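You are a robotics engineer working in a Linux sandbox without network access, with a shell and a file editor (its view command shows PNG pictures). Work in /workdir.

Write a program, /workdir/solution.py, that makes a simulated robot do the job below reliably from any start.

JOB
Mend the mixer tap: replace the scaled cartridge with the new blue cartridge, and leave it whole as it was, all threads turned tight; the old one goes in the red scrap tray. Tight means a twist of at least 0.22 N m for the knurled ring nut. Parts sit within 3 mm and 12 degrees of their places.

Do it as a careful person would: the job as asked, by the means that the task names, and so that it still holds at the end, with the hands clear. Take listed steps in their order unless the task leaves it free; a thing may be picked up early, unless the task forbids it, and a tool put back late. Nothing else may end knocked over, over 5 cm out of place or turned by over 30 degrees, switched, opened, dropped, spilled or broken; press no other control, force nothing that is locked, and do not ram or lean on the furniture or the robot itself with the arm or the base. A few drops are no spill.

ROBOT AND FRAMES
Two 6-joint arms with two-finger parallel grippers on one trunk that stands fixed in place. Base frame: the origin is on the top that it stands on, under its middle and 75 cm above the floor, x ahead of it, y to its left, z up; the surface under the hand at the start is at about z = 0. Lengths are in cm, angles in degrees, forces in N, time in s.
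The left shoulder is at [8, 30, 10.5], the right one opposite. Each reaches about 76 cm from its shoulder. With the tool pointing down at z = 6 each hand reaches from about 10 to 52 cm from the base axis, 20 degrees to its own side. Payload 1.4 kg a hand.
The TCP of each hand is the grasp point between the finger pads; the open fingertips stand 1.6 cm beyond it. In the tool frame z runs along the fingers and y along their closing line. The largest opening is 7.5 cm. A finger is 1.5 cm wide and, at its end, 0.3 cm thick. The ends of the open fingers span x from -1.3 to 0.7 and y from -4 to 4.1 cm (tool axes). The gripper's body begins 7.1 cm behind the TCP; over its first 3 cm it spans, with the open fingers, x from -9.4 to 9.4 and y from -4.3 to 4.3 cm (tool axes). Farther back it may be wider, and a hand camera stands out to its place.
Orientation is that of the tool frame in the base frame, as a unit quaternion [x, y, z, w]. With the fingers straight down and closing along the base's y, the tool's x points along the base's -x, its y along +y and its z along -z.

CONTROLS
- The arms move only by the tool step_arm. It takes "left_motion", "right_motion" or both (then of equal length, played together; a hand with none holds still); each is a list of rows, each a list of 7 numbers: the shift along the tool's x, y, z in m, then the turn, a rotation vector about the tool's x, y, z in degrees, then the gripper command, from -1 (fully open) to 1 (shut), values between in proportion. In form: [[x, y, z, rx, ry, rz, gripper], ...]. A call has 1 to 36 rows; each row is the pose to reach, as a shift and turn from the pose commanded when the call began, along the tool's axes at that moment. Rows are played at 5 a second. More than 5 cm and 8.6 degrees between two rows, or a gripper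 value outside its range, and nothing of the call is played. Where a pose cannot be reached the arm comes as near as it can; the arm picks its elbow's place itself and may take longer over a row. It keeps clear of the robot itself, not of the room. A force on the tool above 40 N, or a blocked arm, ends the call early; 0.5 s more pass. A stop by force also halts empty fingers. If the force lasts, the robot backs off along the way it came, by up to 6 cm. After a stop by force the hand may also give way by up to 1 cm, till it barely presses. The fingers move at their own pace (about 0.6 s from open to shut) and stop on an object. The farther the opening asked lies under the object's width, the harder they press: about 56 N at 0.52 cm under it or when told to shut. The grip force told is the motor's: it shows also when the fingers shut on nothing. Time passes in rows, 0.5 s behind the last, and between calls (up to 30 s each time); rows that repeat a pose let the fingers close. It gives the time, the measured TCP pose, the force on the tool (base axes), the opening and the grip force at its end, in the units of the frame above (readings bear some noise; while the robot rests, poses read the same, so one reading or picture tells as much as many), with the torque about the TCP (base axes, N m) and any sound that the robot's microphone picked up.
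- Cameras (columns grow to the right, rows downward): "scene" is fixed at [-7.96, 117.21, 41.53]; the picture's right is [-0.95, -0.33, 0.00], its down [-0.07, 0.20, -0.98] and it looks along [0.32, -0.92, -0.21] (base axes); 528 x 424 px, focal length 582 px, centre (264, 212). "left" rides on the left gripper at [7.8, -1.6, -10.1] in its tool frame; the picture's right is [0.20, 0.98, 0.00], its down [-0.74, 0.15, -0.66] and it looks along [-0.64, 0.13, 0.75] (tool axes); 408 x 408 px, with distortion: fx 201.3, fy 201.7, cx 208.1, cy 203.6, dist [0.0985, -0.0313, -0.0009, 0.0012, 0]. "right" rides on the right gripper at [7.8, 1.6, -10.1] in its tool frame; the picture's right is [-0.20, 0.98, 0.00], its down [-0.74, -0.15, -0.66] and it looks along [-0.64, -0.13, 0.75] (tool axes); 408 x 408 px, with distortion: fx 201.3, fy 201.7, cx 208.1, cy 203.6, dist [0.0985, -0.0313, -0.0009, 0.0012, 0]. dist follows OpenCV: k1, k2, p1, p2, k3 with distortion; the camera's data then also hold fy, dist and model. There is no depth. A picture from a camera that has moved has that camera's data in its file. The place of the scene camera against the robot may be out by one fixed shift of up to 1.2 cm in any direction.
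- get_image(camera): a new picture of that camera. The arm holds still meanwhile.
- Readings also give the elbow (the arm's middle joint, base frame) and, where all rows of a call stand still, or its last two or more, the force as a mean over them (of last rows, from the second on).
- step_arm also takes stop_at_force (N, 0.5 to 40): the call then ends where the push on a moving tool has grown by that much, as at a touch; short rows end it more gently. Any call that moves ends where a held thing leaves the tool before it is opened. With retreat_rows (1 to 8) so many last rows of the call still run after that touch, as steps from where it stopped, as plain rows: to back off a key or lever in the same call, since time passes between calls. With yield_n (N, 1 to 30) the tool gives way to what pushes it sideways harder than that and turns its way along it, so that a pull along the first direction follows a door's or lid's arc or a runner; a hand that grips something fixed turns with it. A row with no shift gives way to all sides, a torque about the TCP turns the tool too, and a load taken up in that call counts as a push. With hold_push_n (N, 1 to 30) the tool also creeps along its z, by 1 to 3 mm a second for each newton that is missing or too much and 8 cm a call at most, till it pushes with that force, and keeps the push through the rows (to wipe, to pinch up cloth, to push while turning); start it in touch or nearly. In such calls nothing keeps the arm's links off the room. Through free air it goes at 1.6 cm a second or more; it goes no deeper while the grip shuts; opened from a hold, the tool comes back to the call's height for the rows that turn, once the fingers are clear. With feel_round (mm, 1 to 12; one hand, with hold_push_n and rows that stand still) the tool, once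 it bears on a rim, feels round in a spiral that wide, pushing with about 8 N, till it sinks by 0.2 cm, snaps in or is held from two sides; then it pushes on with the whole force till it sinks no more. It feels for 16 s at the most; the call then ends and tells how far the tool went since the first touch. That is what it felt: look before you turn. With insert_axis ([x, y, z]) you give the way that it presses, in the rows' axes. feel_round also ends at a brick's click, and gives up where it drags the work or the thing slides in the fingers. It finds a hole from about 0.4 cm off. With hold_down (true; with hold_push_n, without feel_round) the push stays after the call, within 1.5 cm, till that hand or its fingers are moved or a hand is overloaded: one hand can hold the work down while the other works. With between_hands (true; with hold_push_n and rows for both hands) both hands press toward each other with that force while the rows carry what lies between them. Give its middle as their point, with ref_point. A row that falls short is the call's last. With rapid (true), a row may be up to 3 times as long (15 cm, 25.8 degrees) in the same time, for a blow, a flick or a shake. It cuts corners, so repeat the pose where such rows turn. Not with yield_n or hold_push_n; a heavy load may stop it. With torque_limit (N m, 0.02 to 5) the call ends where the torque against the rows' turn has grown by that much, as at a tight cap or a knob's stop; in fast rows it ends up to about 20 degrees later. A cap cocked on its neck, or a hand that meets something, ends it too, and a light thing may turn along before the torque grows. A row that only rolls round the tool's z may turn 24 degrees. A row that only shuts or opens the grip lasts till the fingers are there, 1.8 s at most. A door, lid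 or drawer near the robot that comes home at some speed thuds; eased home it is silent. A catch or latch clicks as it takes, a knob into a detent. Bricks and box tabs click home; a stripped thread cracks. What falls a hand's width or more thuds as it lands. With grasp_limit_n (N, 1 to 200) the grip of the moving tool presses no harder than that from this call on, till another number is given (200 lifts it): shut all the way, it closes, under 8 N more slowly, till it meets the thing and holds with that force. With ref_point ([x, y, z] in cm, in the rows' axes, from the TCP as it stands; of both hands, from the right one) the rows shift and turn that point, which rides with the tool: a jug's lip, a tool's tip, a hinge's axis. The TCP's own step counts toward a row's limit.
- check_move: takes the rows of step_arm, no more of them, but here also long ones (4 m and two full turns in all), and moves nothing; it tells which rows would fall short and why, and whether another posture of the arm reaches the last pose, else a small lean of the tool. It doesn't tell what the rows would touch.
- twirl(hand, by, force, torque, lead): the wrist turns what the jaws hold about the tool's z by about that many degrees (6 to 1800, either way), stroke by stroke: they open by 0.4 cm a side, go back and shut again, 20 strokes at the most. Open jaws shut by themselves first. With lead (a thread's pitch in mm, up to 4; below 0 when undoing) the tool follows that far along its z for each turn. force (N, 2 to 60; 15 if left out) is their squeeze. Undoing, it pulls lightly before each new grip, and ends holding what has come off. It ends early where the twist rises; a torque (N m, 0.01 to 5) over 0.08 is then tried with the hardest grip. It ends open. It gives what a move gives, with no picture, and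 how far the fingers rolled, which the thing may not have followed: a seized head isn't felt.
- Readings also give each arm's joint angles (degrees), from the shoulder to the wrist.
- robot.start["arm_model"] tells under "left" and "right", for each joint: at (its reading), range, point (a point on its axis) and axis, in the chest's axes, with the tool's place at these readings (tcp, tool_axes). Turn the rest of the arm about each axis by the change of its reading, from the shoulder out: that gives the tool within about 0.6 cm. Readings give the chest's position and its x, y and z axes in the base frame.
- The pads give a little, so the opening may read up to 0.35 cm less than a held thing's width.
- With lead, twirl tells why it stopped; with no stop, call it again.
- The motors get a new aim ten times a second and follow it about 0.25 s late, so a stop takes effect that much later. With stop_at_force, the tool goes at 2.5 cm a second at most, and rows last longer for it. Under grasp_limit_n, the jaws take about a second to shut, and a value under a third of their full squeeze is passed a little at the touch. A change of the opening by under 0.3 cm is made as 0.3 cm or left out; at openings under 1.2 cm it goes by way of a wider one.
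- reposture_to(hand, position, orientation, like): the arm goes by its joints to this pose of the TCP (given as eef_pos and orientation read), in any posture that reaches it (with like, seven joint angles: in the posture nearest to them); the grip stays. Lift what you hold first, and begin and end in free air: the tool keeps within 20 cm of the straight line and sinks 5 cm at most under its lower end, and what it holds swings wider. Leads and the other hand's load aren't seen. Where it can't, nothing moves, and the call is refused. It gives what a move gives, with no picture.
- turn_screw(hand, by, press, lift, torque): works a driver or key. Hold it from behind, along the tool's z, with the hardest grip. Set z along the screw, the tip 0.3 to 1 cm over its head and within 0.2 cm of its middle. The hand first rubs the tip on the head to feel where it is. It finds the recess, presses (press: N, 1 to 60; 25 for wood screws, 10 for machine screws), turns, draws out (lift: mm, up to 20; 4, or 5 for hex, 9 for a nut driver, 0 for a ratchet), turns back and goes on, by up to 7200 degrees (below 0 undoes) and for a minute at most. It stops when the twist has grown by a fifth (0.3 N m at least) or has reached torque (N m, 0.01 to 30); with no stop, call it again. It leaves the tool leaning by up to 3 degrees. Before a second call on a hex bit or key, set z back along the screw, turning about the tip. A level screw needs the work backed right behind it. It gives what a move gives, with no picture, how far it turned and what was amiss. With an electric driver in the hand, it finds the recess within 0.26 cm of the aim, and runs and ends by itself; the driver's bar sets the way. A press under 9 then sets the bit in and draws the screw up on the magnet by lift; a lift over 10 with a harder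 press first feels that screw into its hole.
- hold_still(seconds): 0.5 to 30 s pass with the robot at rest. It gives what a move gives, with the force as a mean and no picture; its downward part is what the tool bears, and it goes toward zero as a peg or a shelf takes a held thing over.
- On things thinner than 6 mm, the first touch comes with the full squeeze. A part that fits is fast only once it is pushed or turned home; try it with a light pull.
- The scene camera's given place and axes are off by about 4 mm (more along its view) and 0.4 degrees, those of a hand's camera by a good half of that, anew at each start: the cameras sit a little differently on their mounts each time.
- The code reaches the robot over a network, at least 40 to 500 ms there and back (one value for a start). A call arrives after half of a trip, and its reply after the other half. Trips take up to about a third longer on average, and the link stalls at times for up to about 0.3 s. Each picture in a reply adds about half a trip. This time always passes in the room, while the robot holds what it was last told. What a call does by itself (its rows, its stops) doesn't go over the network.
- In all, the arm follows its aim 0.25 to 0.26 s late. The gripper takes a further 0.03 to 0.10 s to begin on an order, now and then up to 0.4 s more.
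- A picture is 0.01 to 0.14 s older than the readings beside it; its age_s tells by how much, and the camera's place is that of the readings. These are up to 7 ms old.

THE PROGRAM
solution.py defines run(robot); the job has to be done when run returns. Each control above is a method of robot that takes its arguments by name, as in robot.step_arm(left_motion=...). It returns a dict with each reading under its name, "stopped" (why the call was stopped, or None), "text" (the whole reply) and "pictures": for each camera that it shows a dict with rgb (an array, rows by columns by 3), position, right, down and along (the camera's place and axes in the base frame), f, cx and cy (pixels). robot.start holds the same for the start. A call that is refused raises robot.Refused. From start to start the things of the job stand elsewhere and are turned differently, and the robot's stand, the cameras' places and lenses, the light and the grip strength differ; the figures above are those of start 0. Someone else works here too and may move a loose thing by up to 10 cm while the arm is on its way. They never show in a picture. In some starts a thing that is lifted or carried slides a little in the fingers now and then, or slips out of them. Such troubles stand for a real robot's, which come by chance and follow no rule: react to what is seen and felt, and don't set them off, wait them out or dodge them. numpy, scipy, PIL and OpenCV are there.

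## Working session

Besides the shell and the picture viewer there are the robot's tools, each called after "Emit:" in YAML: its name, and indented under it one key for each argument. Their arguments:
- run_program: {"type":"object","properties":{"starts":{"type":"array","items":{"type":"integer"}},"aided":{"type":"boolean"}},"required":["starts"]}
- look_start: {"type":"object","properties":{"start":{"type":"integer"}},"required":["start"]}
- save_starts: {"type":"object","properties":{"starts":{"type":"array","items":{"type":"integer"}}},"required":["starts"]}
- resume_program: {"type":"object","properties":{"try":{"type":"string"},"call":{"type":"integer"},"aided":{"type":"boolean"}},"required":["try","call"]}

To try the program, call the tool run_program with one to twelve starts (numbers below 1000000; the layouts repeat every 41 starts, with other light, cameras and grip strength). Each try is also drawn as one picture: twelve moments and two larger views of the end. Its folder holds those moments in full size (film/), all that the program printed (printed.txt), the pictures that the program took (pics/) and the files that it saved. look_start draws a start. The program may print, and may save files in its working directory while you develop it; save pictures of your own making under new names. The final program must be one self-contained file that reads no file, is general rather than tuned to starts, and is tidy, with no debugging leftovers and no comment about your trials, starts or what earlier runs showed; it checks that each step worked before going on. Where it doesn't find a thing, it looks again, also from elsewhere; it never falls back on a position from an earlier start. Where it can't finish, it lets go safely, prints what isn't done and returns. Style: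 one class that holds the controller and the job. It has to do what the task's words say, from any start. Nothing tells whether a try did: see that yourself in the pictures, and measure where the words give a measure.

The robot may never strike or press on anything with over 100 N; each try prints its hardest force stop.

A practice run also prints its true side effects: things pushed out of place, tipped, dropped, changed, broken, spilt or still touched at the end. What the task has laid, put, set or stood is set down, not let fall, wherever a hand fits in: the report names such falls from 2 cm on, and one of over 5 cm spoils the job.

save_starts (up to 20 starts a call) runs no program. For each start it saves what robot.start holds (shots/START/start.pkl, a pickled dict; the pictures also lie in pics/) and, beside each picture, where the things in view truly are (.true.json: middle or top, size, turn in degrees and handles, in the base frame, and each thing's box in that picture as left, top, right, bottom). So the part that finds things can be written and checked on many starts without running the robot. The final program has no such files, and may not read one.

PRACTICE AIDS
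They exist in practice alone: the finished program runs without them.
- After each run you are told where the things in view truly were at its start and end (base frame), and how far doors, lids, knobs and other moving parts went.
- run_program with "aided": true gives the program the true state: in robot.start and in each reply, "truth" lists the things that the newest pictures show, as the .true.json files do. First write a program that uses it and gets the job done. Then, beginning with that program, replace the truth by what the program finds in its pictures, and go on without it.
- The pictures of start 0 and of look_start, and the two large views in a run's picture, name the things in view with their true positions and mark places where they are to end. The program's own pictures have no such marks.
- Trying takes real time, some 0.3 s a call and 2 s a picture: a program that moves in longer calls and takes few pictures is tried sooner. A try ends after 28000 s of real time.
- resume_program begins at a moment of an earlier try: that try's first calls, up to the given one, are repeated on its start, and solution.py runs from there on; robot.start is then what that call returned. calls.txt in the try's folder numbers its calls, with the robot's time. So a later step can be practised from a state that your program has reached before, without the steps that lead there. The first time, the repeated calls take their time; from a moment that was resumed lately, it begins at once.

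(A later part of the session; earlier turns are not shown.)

```bash
cd /workdir && ls && wc -l src/*.py dev/*.py && ls runs | tail -15 && cat dev/build.py && cat dev/x5.py
```

```text
dev
pics
runs
shots
solution.py
src
start0
    416 src/geo.py
   1361 src/job.py
     45 dev/ba1.py
     39 dev/ba2.py
     70 dev/ba3.py
     31 dev/ba4.py
     68 dev/ba5.py
     27 dev/bias.py
     32 dev/bias2.py
     22 dev/build.py
     29 dev/cal.py
     36 dev/dims.py
     32 dev/e1.py
      9 dev/e2.py
     15 dev/e3.py
     31 dev/e4.py
      5 dev/ed.py
     22 dev/env.py
     42 dev/ex0.py
   1703 dev/final_a.py
     42 dev/fing.py
    149 dev/geo_old.py
    363 dev/geo_v2.py
    378 dev/geo_v3.py
    392 dev/geo_v4.py
    407 dev/geo_v5.py
    407 dev/geo_v6.py
    407 dev/geo_v7.py
    404 dev/geo_v8.py
    416 dev/geo_v9.py
    761 dev/job_v1.py
   1339 dev/job_v10.py
   1341 dev/job_v11.py
    862 dev/job_v2.py
    869 dev/job_v3.py
   1091 dev/job_v4.py
   1169 dev/job_v5.py
   1249 dev/job_v6.py
   1275 dev/job_v7.py
   1284 dev/job_v8.py
   1324 dev/job_v9.py
     41 dev/kin.py
     21 dev/lg.py
     30 dev/lib0.py
     81 dev/lib1.py
     22 dev/mont.py
     33 dev/ov.py
     65 dev/rec.py
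     41 dev/rec2.py
     16 dev/shapes0.py
      9 dev/sv.py
     14 dev/sv2.py
     40 dev/t1.py
     25 dev/t10.py
      9 dev/t11.py
      8 dev/t12.py
     16 dev/t13.py
     10 dev/t14.py
     12 dev/t15.py
     19 dev/t2.py
     13 dev/t3.py
     14 dev/t4.py
     13 dev/t5.py
     12 dev/t6.py
     31 dev/t7.py
     27 dev/t8.py
     13 dev/t9.py
     20 dev/tab.py
     18 dev/tints.py
     11 dev/tri.py
     68 dev/vis.py
     12 dev/wall.py
     74 dev/wrap.py
     18 dev/x1.py
     37 dev/x2.py
     20 dev/x3.py
     32 dev/x4.py
     14 dev/x5.py
     18 dev/zoom.py
  20941 total
037_start257
037_start258
037_start259
038_start257
038_start259
038_start260
038_start261
038_start262
038_start263
038_start264
038_start265
038_start266
038_start268
038_start269
038_start271
"""build.py final | build.py dev [last] | build.py resume RUN INDEX [last] [extra.py]"""
import sys,pickle,base64,zlib,re
src=open('/workdir/src/geo.py').read()+open('/workdir/src/job.py').read()
if sys.argv[1]=='final':
    out=''.join(l for l in src.splitlines(True) if '#DBG' not in l)
else:
    state=None;first=0;calls=0;rest=sys.argv[2:]
    if sys.argv[1]=='resume':
        first=int(rest[1].split('@')[0])
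        if '@' in rest[1]:
            f=open(f'/workdir/runs/{rest[0]}/allstates.pkl','rb')
            while True:
                c,raw=pickle.load(f)
                if c==int(rest[1].split('@')[1]): break
        else: raw=open(f'/workdir/runs/{rest[0]}/state{first:02d}.pkl','rb').read()
        calls=pickle.loads(raw)[1]
        state=base64.b64encode(zlib.compress(raw)).decode(); rest=rest[2:]; print('resume at call',calls)
    last=int(rest[0]) if rest else 99
    out=src+f'\nSTATE={state!r}\nFIRST={first}\nLAST={last}\nCALLS0={calls}\nEXTRA=None\n'+open('/workdir/dev/wrap.py').read()
    if len(rest)>1: out+=open(rest[1]).read()
open('/workdir/solution.py','w').write(out)
compile(out,'solution.py','exec')

def EXTRA(job):
    rng = np.random.default_rng(int(abs(job.reading['left_eef_pos'][2]) * 1000 + abs(job.reading['right_eef_pos'][0]) * 77700) + 1)
    out = [job.attempt(job.look_round)]
    job.take_off('lever'); _S.drop = int(rng.integers(3, 20))
    for k in range(3):
        checkpoint(job, k + 1, job.remove, ['lever']); c = _S.calls
        r = job.attempt(job.remove, 'lever'); out.append((r, _S.calls - c))
        if r: job.give_up(); break
        if k == 2: break
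        seat = raised(job.arm.places['plate'], 12)
        job.pick_up('lever', job.best_grip('lever', job.loose['lever'], 3.5, seat, 2.3)[1])
        job.travel(raised(job.arm.places['plate'], 15.5) @ inv(job.held)); _S.drop = int(rng.integers(3, 16))
    print(out)
```

```bash
cd /workdir && sed -n 1,520p src/job.py
```

```text
def part(radius, height, seat, entry, rim, guided, width, hold, squeeze,
         past=0.0, push=0.0, press=None, keyed=False, snaps=False):
    """What the job knows of a part.

    seat: its height on the tap; entry: the height it must clear; rim: how far above its seat the close fit begins;
    guided: how far above its seat it must stay upright;
    width, hold, squeeze: its width at the grip, the grip's height on it and the grip's force in N;
    past: how near its seat it is once past every rim; push: the force in N that it is put on with;
    press: the opening of the fingers for pressing it home from above.
    """
    return SimpleNamespace(**locals())


PARTS = {
    'old cartridge': part(1.25, 6.82, 6.7, 9.7, 3.0, 3.3, 1.6, 5.15, 200),
    'new cartridge': part(1.25, 6.82, 6.7, 9.7, 3.0, 3.8, 1.6, 5.15, 200, 0.2, 12, 0.0, keyed=True),
    'nut': part(2.0, 1.38, 8.77, 13.55, 2.3, 2.3, 3.9, 1.85, 200, 0.85, 7),
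    'dome': part(2.3, 2.25, 8.55, 13.55, 1.65, 2.0, 4.5, 1.85, 35, 0.7, 15, 2.4, snaps=True),
    'collar': part(1.33, 0.9, 10.78, 13.55, 1.3, 1.5, 2.55, 1.88, 15, 0.3, 7, 2.0),
    'lever': part(1.9, 2.38, 12.0, 13.55, 1.55, 2.3, 3.7, 1.85, 200, 0.6, 20, 1.0, keyed=True, snaps=True),
}
# Parts that show few clear edges when they rest this way, and the allowance on their score.
FAINT = {'standing collar': 20, 'lying lever': 15}
JOINTS = [0, 1, 3, 4, 5, 6]
PARKING = np.array([0.0, 0.0, -50.0, 0.0, 0.0, 0.0])
CLEAR = 18.0
FINGERTIP = 1.56
TOUCH = 7.0
PITCH = 0.15
WAIST = frame(UP * 10)
BOARD_TOP, TRAY_FLOOR = 1.1, 0.4
LEAN, QUARTER = 36.0, 88.0
LEAFLET, WALL = 46.5, -44.0


def pinch(height, azimuth, lean=0.0):
    """The tool's pose with the middle of its pads at about this height over the origin."""
    pads = upright(UP * (height + abs(lean) / 200), azimuth) @ frame(axes=turn([0, -lean, 0]) @ DOWN)
    return pads @ frame([0.1, 0, -1])


def grip_on(name, azimuth, lean=0.0):
    """The tool's pose in a part's frame when it grips that part."""
    return pinch(PARTS[name].hold - 1, azimuth, lean)


def attitude(pose):
    """Which way up a part is in this pose."""
    return ('standing', 'lying', 'inverted')[round(tilt_of(pose) / 90)]


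def shape_of(name, pose):
    """The stack of shapes that a part shows when it rests on something in this pose."""
    special = f'{attitude(pose)} {name}'
    return {special if special in SHAPES else name: 0.0}


def rests_of(name):
    """The poses in which a part can rest on level ground, over the place where it is gripped."""
    spec, rests = PARTS[name], [np.eye(4)]
    for side in (1, -1) if name == 'lever' else (1,):
        rests.append(frame([-side * (spec.hold - 0.8), 0, spec.radius], turn([0, 90 * side, 0]) @ turn(UP * 7 * side)))
    if f'inverted {name}' in SHAPES:
        rests.append(frame(UP * spec.height, turn([0, 180, 0])))
    return rests


def middle_of(name, pose):
    return carry(pose, [0, -2.8 * (name == 'lever'), PARTS[name].height / 2])


def slant_of(name, pose):
    """By how much a pose is tilted from the nearest way that the part can rest on level ground."""
    return min(np.degrees(np.arccos(np.clip(rest[2, :3] @ pose[2, :3], -1, 1))) if name == 'lever'
               else abs(tilt_of(pose) - tilt_of(rest)) for rest in rests_of(name))


def tilts(*angles):
    """No tilt, and tilts by these angles all the way round."""
    return [np.eye(4)] + [frame(axes=turn(turn(UP * way) @ [angle, 0, 0]))
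                          for angle in angles for way in range(0, 360, 45)]


def footing(name, pose):
    """The frame on the ground under the place where a part is gripped, and the part's rest in that frame.

    For a fallen part, the frame's x is the direction that has to be turned upward.
    """
    spec, tilt, across = PARTS[name], tilt_of(pose), np.cross(UP, pose[:3, 2])
    gripped = carry(pose, UP * (spec.hold - 0.8))
    righting = turn(across / (norm(across) + 1e-9) * (90 * round(tilt / 90) - tilt))
    pose = frame(gripped, righting) @ frame(-gripped) @ pose
    ground = {'standing': levelled(pose), 'lying': upright(gripped - UP * spec.radius, bearing_of(pose[:3, 2])),
              'inverted': upright(carry(pose, UP * spec.height), bearing_of(pose[:3, 0]))}[attitude(pose)]
    return ground, inv(ground) @ pose


def pad_height(name, rest):
    """How high above the ground a part is gripped that rests this way."""
    spec = PARTS[name]
    return {'standing': spec.hold - 1, 'lying': 1.05, 'inverted': min(spec.height - 0.53, 1.6)}[attitude(rest)]


def turning_grips(name, rest):
    """The tool's poses in a fallen part's footing, before and after the quarter turn that rights it."""
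    spec, before = PARTS[name], pinch(pad_height(name, rest), 0, -LEAN)
    low, high = (spec.radius, spec.hold - 0.8) if 'cartridge' in name else (pad_height(name, rest), spec.radius)
    return [before, frame(UP * high, turn([0, -QUARTER, 0])) @ frame(-UP * low) @ before]


def match_part(name, pic, stack, guess, *options):
    """Fits a part to a picture. The lever may have swivelled, so it is tried at several turns."""
    yaws = (0, -7, 7, -14, 14, -21, 21) if name == 'lever' else (0,)
    fits = [match(pic, stack, raised(guess, 0, yaw), *options) for yaw in yaws]
    return max(fits, key=lambda each: each.support + 0.08 * (each is fits[0]))


def by_key(name, pic, pose):
    """The pose of a part; that of the new cartridge is turned to where the picture shows its key."""
    yaw = key_turn(pic, pose) if name == 'new cartridge' and attitude(pose) == 'standing' else None
    return raised(pose, 0, yaw) if yaw and abs(yaw) > 4 else pose


def crowding(points, tool, opening):
    """A cost for how many of the points lie in or close to the hand."""
    local = carry(inv(tool), points[np.abs(points[:, :2] - tool[:2, 3]).max(1) < 18])
    camera = (local[:, 2] < -6.5) & (local[:, 0] > 0) & (local[:, 0] < 11) & (np.abs(local[:, 1]) < 4.5)
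    within, close = in_gripper(local, opening, 0.3) | camera, in_gripper(local, opening, 1.0)
    return 25 * np.sqrt(within.sum()) + 2 * np.sqrt(close.sum())


def azimuth_of(tool):
    return yaw_of(tool[:3, :3] @ DOWN)


def above(pose, height):
    return frame(UP * height) @ pose


def at_height(pose, height):
    return frame([*pose[:2, 3], height], pose[:3, :3])


def levelled(pose, height=0.0):
    """The pose stood upright, and raised by height."""
    return upright(pose[:3, 3] + UP * height, yaw_of(pose))


class TapRepair:
    """The controller of the two arms, and the job. A step that fails raises RuntimeError."""

    def __init__(self, robot):
        self.robot, self.reading = robot, robot.start
        self.troubles = RuntimeError, LookupError, np.linalg.LinAlgError, robot.Refused
        self.fitted = {'tap': 0.0}
        self.fitted.update((name, PARTS[name].seat) for name in ('old cartridge', 'nut', 'dome', 'collar', 'lever'))
        self.loose, self.astray, self.tried_grips = {}, set(), []
        self.heard, self.twists = set(), [0.1] * 3
        self.holding = self.held = self.first_held = self.held_rest = self.held_width = None
        self.arms = {hand: self.prepare_arm(hand) for hand in ('left', 'right')}

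    # Readings and pictures

    def prepare_arm(self, hand):
        """An arm's model and state. offset is the error of its joints' readings; bias makes up for their friction."""
        given, chest = self.robot.start['arm_model'][hand], np.array(self.robot.start['chest position'])
        axis = np.array(given['axis'])[JOINTS]
        model = SimpleNamespace(
            at=np.array(given['at'])[JOINTS], range=np.array(given['range'])[JOINTS],
            axis=axis / np.linalg.norm(axis, axis=1)[:, None], point=np.array(given['point'])[JOINTS] + chest,
            tool=frame(given['tcp'] + chest, Rotation.from_matrix(np.transpose(given['tool_axes'])).as_matrix()))
        arm = self.arm = SimpleNamespace(hand=hand, model=model, base=model.point[0] * [1, 1, 0], offset=np.zeros(6),
                                         bias=np.zeros(6), grip=-1.0, table=0.0, drag=0.0, pictures=[], places={},
                                         mount_support=0.0, in_step=True, calibrated=False)
        arm.command = self.joints()
        first = self.robot.start['pictures'][hand]
        arm.mount = arm.given_mount = inv(forward(model, arm.command)[0]) @ self.camera_pose(first)
        self.fit_mount(self.picture(first))
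        return arm

    def other_hand(self):
        return 'right' if self.arm.hand == 'left' else 'left'

    def read(self, key):
        return np.array(self.reading[f'{self.arm.hand}_{key}'], float)

    def joints(self):
        axes = Rotation.from_quat(self.read('orientation')).as_matrix()
        return solve(self.arm.model, frame(self.read('eef_pos'), axes))

    def pose_at(self, joints):
        """Where the tool truly is when the joints read these angles."""
        return forward(self.arm.model, joints + self.arm.offset)[0]

    def tool(self):
        return self.pose_at(self.joints())

    @staticmethod
    def camera_pose(data):
        axes = np.transpose([data['right'], data['down'], data['along']])
        return frame(data['position'], Rotation.from_matrix(axes).as_matrix())

    def picture(self, data=None):
        """A picture from the hand's camera, new unless its data are given."""
        arm = self.arm
        data = data or self.robot.get_image(camera=arm.hand)['pictures'][arm.hand]
        pic = SimpleNamespace(rgb=np.float32(data['rgb']), focal=np.array([data['f'], data.get('fy', data['f'])]),
                              centre=np.array([data['cx'], data['cy']]), dist=data.get('dist', np.zeros(5)),
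                              opening=float(self.read('grip_width')),
                              joints=solve(arm.model, self.camera_pose(data) @ inv(arm.given_mount)))
        pic.edges = edge_maps(pic.rgb)
        arm.pictures = arm.pictures[-7:] + [pic]
        return self.placed(pic)

    def placed(self, pic):
        """The picture, with the poses of its tool and its camera by the present calibration."""
        pic.tool = self.pose_at(pic.joints)
        pic.pose = pic.tool @ self.arm.mount
        return pic

    def fit_mount(self, pic):
        """Corrects the camera's place on the hand by the outline of the open fingers."""
        arm = self.arm
        fit = match(pic, {'fingers': 0.0}, pic.tool, [0.3] * 6, arm.mount, reaches=(12, 8, 5, 3, 2, 1.5))
        if fit.support > max(arm.mount_support + 0.1, 0.5):
            arm.mount, arm.mount_support = inv(fit.pose) @ pic.pose, fit.support
        note('mount', arm.hand, arm.mount[:3, 3], fit.support)  #DBG
        self.placed(pic)

    # Motion

    def joints_for(self, pose, margin=2.0):
        """The readings at which the tool truly has this pose, or None if it is out of reach."""
        model = self.arm.model
        joints = solve(model, pose)
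        if joints is not None:
            joints = joints - self.arm.offset
            if (joints > model.range[:, 0] + margin).all() and (joints < model.range[:, 1] - margin).all():
                return joints
        return None

    def leaned(self, pose):
        """The readings for this pose, with the tool leaning outward as little as its reach demands."""
        across = np.cross(pose[:3, 3] - self.arm.base, UP)
        for lean in np.r_[0:10, 10:62:2]:
            joints = self.joints_for(frame(pose[:3, 3], turn(across / norm(across) * lean) @ pose[:3, :3]))
            if joints is not None:
                return joints
        raise RuntimeError('a place is out of reach')

    def line(self, start, end):
        """Joint readings along the straight line from one pose of the tool to another."""
        step = step_of(inv(start) @ end)
        count = int(max(norm(step[:3]) / 1.5, norm(step[3:]) / 20)) + 1
        return [self.leaned(start @ nudge(step * k / count)) for k in range(1, count + 1)]

    def play(self, path, pace=3.0, swing=8.0, **options):
        """Moves through a list of joint readings, by at most pace and swing in a row. Tells what stopped it."""
        arm, rows = self.arm, []
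        last = arm.command
        for joints in path:
            joints = np.clip(joints + arm.bias, arm.model.range[:, 0] + 0.4, arm.model.range[:, 1] - 0.4)
            count = 1
            while True:
                between = np.linspace(last, joints, count + 1)
                poses = [forward(arm.model, each)[0] for each in between]
                steps = [step_of(inv(a) @ b) for a, b in zip(poses, poses[1:])]
                excess = max(max(norm(step[:3]) / pace, norm(step[3:]) / swing) for step in steps)
                if excess <= 1:
                    break
                count = int(np.ceil(count * excess))
            rows += zip(between[1:], poses[1:])
            last = joints
        rows.append(rows[-1])
        while rows:
            origin = inv(forward(arm.model, arm.command)[0])
            steps = [step_of(origin @ pose) for _, pose in rows[:36]]
            steps = steps[:next((k for k, step in enumerate(steps) if norm(step[3:]) > 171), 36)]
            motion = [[*map(float, step[:3] / 100), *map(float, step[3:]), arm.grip] for step in steps]
            self.reading = self.robot.step_arm(**{f'{arm.hand}_motion': motion}, **options)
            arm.command, rows = rows[len(steps) - 1][0], rows[len(steps):]
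            text, stopped = self.reading['text'], self.reading['stopped']
            trace(self, len(steps))  #DBG
            self.heard.update(sound for sound in ('snap', 'pop') if sound in text)
            if stopped or 'out of reach' in text or 'commanded pose is now' in text:
                arm.command, arm.bias, arm.in_step, rows = self.joints(), np.zeros(6), False, []
            if self.holding and self.read('grip_width') < max(self.held_width - 0.8, 0.4):
                self.lose_hold()
        return stopped

    def aimed(self):
        """The pose that the tool is meant to have."""
        return self.pose_at(self.arm.command - self.arm.bias)

    def glide(self, goal, **options):
        """Moves the tool in a straight line."""
        return self.play(self.line(self.aimed(), goal), **options)

    def get_in_step(self):
        """After a stop, takes the hand into free air and makes the robot's commanded pose the program's again."""
        arm = self.arm
        self.glide(self.overhead(self.tool()))
        if 'would meet' in self.reading['text']:
            homeward = (arm.base - self.tool()[:3, 3]) * [1, 1, 0]
            self.glide(self.overhead(frame(8 * homeward / norm(homeward)) @ self.tool()), pace=1.0)
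        joints = self.joints()
        with suppress(self.robot.Refused):
            self.reading = self.robot.reposture_to(hand=arm.hand, position=self.read('eef_pos').tolist(),
                                                   orientation=self.read('orientation').tolist(),
                                                   like=self.read('joint angles').tolist())
            arm.command, arm.bias, arm.in_step = joints, np.zeros(6), True

    def at_arms_length(self, pose):
        """The pose, moved out from the arm's base as far as is needed to raise the hand there."""
        outward = (pose[:3, 3] - self.arm.base) * [1, 1, 0]
        return frame(outward * max(14 / norm(outward) - 1, 0)) @ pose

    def overhead(self, pose):
        """The pose at a height that clears the table; a tool that leans far is stood up."""
        if tilt_of(pose) < 135:
            pose = upright(pose[:3, 3], azimuth_of(pose)) @ frame(axes=DOWN)
        return self.at_arms_length(at_height(pose, max(pose[2, 3], CLEAR)))

    def travel(self, goal, opening=None, slack=3.0):
        """Moves the tool to within slack of goal, by way of a height that clears everything on the table."""
        if not self.arm.in_step:
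            self.get_in_step()
        here = self.tool()
        self.arm.bias = np.zeros(6)
        if opening is not None:
            self.arm.grip = max(-1.0, 1 - 2 * opening / 7.5)
        start, end = self.overhead(here), self.overhead(goal)
        rise, top = self.line(here, start), self.leaned(end)
        count = int(np.abs(top - rise[-1]).max() / 20) + 1
        over = [self.pose_at(joints) for joints in np.linspace(rise[-1], top, count + 1)[1:-1]]
        over = [self.leaned(self.overhead(pose)) for pose in over]
        stopped = self.play(rise + rise[-1:] + over + [top, top] + self.line(end, goal))
        if stopped or norm((self.tool() - goal)[:3, 3]) > slack:
            raise RuntimeError('the arm was stopped on its way')

    def trim(self, goal, gain=0.7):
        """Shifts the commands against the joints' friction, by how far the tool rests from goal."""
        self.arm.bias = np.clip(self.arm.bias + gain * (self.leaned(goal) - self.joints()), -4.0, 4.0)

    def settle(self, goal, within):
        """Moves the tool to goal, and trims the commands till it rests there."""
        for count in range(8):
            if count:
                self.trim(goal)
            if self.glide(goal, pace=1.0) or self.push() > 28:
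                raise RuntimeError('the hand met something on its way')
            error = step_of(inv(self.pose_at(self.leaned(goal))) @ self.tool())
            if max(norm(error[:3]) / within, norm(error[3:]) / max(0.7, 3.5 * within)) < (1 if count < 4 else 2):
                break

    def stay(self, rows=3, **options):
        self.play([self.arm.command - self.arm.bias] * rows, **options)

    def view(self, point, height, back, azimuth=0.0):
        """Takes a picture of a spot on the table from above, standing back from it."""
        over = upright([*point[:2], height], bearing_of(point - self.arm.base) + azimuth)
        pose = self.at_arms_length(over @ frame([-back, 0, 0], DOWN))
        pose[:2, 3] = min(pose[0, 3], LEAFLET - 5), max(pose[1, 3], WALL + 13)
        self.travel(pose, opening=None if self.holding else 7.5, slack=np.inf)
        return self.picture()

    def rest(self):
        """Takes the hand up and to its own side."""
        facing = upright(self.arm.base + UP * 24, 25 if self.arm.hand == 'left' else 0)
        self.travel(facing @ frame([18, 0, 0], DOWN), opening=7.5)

    # Finding things

    def in_hand(self, pic):
        return [(self.holding, pic.tool @ self.held)] if self.holding else []

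    def on_tap(self):
        tap = self.arm.places.get('plate')
        return [] if tap is None else [(name, raised(tap, height)) for name, height in self.fitted.items()]

    def stack_of(self, slab):
        return self.fitted if slab == 'plate' else {slab: 0.0}

    def fit_flat(self, slab, pic, rough):
        """Fits the plate, the board or the tray from a rough pose, and then what stands on it, each way round."""
        doubt = (2, 2, 0.3, 0.6, 0.6, 6) if self.arm.calibrated else (2, 2, 2, 4, 4, 6)

        def best_fit(stack, guesses, centre, reaches):
            fits = [match(pic, stack, guess, doubt, centre, self.in_hand(pic), reaches=reaches) for guess in guesses]
            return max(fits, key=lambda each: each.score)

        ways = [raised(rough, 0, yaw) @ tilt for yaw in (0, 90) for tilt in tilts(1.25 * doubt[3])]
        fit = best_fit({slab: 0.0}, ways, np.eye(4), (14, 9, 6, 3, 2, 1.5))
        if slab == 'plate':
            ways = [raised(fit.pose, 0, yaw) @ tilt @ frame([0, 1.5, 0])
                    for yaw in (0, 90, 180, 270) for tilt in tilts(0.75 * doubt[3])]
            fit = best_fit(self.fitted, ways, WAIST, (5, 3, 1.5))
            fit = best_fit(self.fitted, [fit.pose], WAIST, (3, 2, 1.5, 1.5))
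        note('fits', fit.support, fit.score, fit.pose[:3, 3], yaw_of(fit.pose), tilt_of(fit.pose))  #DBG
        show(pic, self.stack_of(slab), fit, self.in_hand(pic))  #DBG
        return fit

    def find_flat(self, slab):
        """Searches the table for the tap's plate, the board or the tray. Gives the picture and the fit."""
        arm = self.arm
        pics = [self.placed(pic) for pic in arm.pictures] + self.arms[self.other_hand()].pictures[-1:]
        hints = sorted((find_slab(pic, slab) for pic in pics), key=lambda hint: -hint[1])
        spots = [pose[:3, 3] for pose, score in hints[:1] if score > 0.26]
        spots += [arm.places[slab][:3, 3]] if slab in arm.places else []
        spots += [carry(upright(arm.base, -np.sign(arm.base[1]) * bearing), [reach, 0, 0])
                  for reach in (32, 20, 45) for bearing in (40, 5, 65) + (-25,) * (arm.hand == 'left')]
        for spot in spots:
            for height, reach, needed in ((25.0, 32, 0.42), (21.0, 40, 0.35), (19.0, 44, 0.28)):
                pic = self.view(spot, height, max(7.0, norm(spot - arm.base) - reach))
                rough, score = find_slab(pic, slab, self.in_hand(pic))
                note('slab', slab, rough[:2, 3], yaw_of(rough), score)  #DBG
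                if score < 0.26:
                    break
                if score > needed and norm(rough[:2, 3] - spot[:2]) < 7:
                    fit = self.fit_flat(slab, pic, above(rough, arm.table))
                    if fit.support > 0.52:
                        arm.places[slab] = fit.pose
                        return pic, fit
                spot = rough[:3, 3]
        raise RuntimeError(f'the {slab} was not found')

    def calibrate(self):
        """Finds the tap and, from several views of it, how far the joints' readings are off.

        Each new estimate is tried on all the pictures so far, and each of them keeps its best fit.
        """
        arm = self.arm
        arm.offset, arm.table = np.zeros(6), 0.0
        first, found = self.find_flat('plate')
        guess = np.r_[np.zeros(6), found.pose[:2, 3], 0, yaw_of(found.pose)]
        spread = np.array([1.5, 1.5, 1.5, 4, 4, 4, 10, 10, 0.4, 20])
        pics, fits, views, state = [first], [found], {}, guess

        def misfit(values):
            tap = inv(upright(values[6:9], values[9]) @ WAIST)
            errors = [weight @ step_of(tap @ forward(arm.model, pics[k].joints + values[:6])[0] @ seen @ WAIST)
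                      for k, (_, seen, weight) in views.items()]
            return np.concatenate(errors + [(values - guess) / spread])

        for stance in ((21, 4, -50), (19, 3, -100), (19, 3, 0), (19, 3, 100), (20, 4, 50), (18, -1, 0), None, None):
            for k, (pic, fit) in enumerate(zip(pics, fits)):
                if fit.support > 0.5 and (k not in views or fit.score > views[k][0]):
                    noise = np.linalg.inv(fit.information) + np.diag([0.04] * 3 + [0.1] * 3) ** 2
                    views[k] = fit.score, inv(pic.tool) @ fit.pose, np.linalg.cholesky(np.linalg.inv(noise)).T
            state = min((least_squares(misfit, start, loss='cauchy', f_scale=3) for start in (state, guess)),
                        key=lambda each: each.cost).x
            arm.offset, arm.table, arm.places['plate'] = state[:6], state[8], upright(state[6:9], state[9])
            note('calib', state, np.percentile(np.abs(misfit(state)), [85, 100]), [round(each[0]) for each in views.values()])  #DBG
            if stance:
                pics.append(self.view(arm.places['plate'][:3, 3], *stance))
            fits = [match(self.placed(pic), self.fitted, arm.places['plate'], (1, 1, 1, 2, 2, 4), WAIST, search=22,
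                          reaches=(7, 5) * bool(stance) + (3, 2, 1.5, 1.5)) for pic in pics]
            if stance: show(pics[-1], self.fitted, fits[-1])  #DBG
        if len(views) < 5 or np.percentile(np.abs(misfit(state)), 85) > 4:
            raise RuntimeError('the views of the tap do not agree')
        arm.calibrated = True

    def track(self, slab, pic):
        """Updates the place of the tap, the board or the tray from a picture. Tells if it is still there."""
        guess = at_height(levelled(self.arm.places[slab]), self.arm.table)
        for search in (6, 25):
            fit = match(pic, self.stack_of(slab), guess, (0.6, 0.6, 0.2, 0.2, 0.2, 2), WAIST, self.in_hand(pic), search)
            if fit.support > 0.55:
                break
        note('track', slab, step_of(inv(guess @ WAIST) @ fit.pose @ WAIST), 'support', fit.support)  #DBG
        show(pic, self.stack_of(slab), fit, self.in_hand(pic))  #DBG
        if fit.support > 0.45:
            self.arm.places[slab] = fit.pose
        return fit.support > 0.45

    def tap_in(self, pic):
        """The tap's pose by this picture; if it has gone, it is searched for and the step fails."""
        if not self.track('plate', pic):
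            self.find_flat('plate')
            raise RuntimeError('the tap has moved')
        return self.arm.places['plate']

    def looks_like(self, name, pic, pose):
        """Whether the colour at this pose is that of the part. Chrome that lies on its side mirrors the ground."""
        chrome = 1.3, 2.2, -0.3, 0.35 if attitude(pose) == 'lying' else 0.13
        radius, height, low, high = {'new cartridge': (0.9, 2.7, -3, -0.15), 'old cartridge': (0.9, 2.7, 0.1, 0.7),
                                     'collar': (1.12, 0.8, 0.6, 3), 'nut': (1.5, 1.3, 0.1, 0.7)}.get(name, chrome)
        theta = np.radians(np.arange(0, 360, 15))
        points = carry(pose, np.c_[radius * np.cos(theta), radius * np.sin(theta), height + 0 * theta])
        points = points[visible(pic, points)]
        note('  tint', name, np.median(tint(pic, points), 1) if len(points) else None)  #DBG
        return len(points) > 3 and low < np.median(tint(pic, points)[1]) < high

    def spot_part(self, name, pic):
        """The pose of a loose part that is still about where it was, or None."""
        ground, rest = footing(name, self.loose[name])
        guess, spread = ground @ rest, (1, 1, 0.12, 0.4, 0.4, 4)
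        if name in self.astray and slant_of(name, self.loose[name]) > 6:
            guess, spread = self.loose[name], (1, 1, 0.12, 1, 1, 4)
        fit = match_part(name, pic, shape_of(name, guess), guess, spread, inv(rest) @ frame(UP), self.on_tap(), 14)
        note('spot', name, fit.pose[:3, 3], yaw_of(fit.pose), 'tilt', tilt_of(fit.pose), 'moved', fit.pose[:3, 3] - guess[:3, 3], 'support', fit.support)  #DBG
        show(pic, shape_of(name, guess), fit, self.on_tap())  #DBG
        return by_key(name, pic, fit.pose) if fit.support > 0.5 and self.looks_like(name, pic, fit.pose) else None

    def beyond(self, slab, points):
        """How far points lie outside the outline of the board, the plate or the tray."""
        if slab not in self.arm.places:
            return np.full(np.shape(points)[:-1], np.inf)
        local = carry(inv(levelled(self.arm.places[slab])), points)[..., :2] + [0, 1.5 * (slab == 'plate')]
        return (np.abs(local) - np.array(SLABS[slab][0]) / 2).max(-1)

    def ground_at(self, points):
        """The height of the surface under points."""
        on_slab = np.minimum(self.beyond('board', points), self.beyond('plate', points)) < 0
        return self.arm.table + BOARD_TOP * on_slab + TRAY_FLOOR * (self.beyond('tray', points) < 0)

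    def can_work_at(self, place):
        """Whether the hand gets to a place without meeting the robot or the wall."""
```

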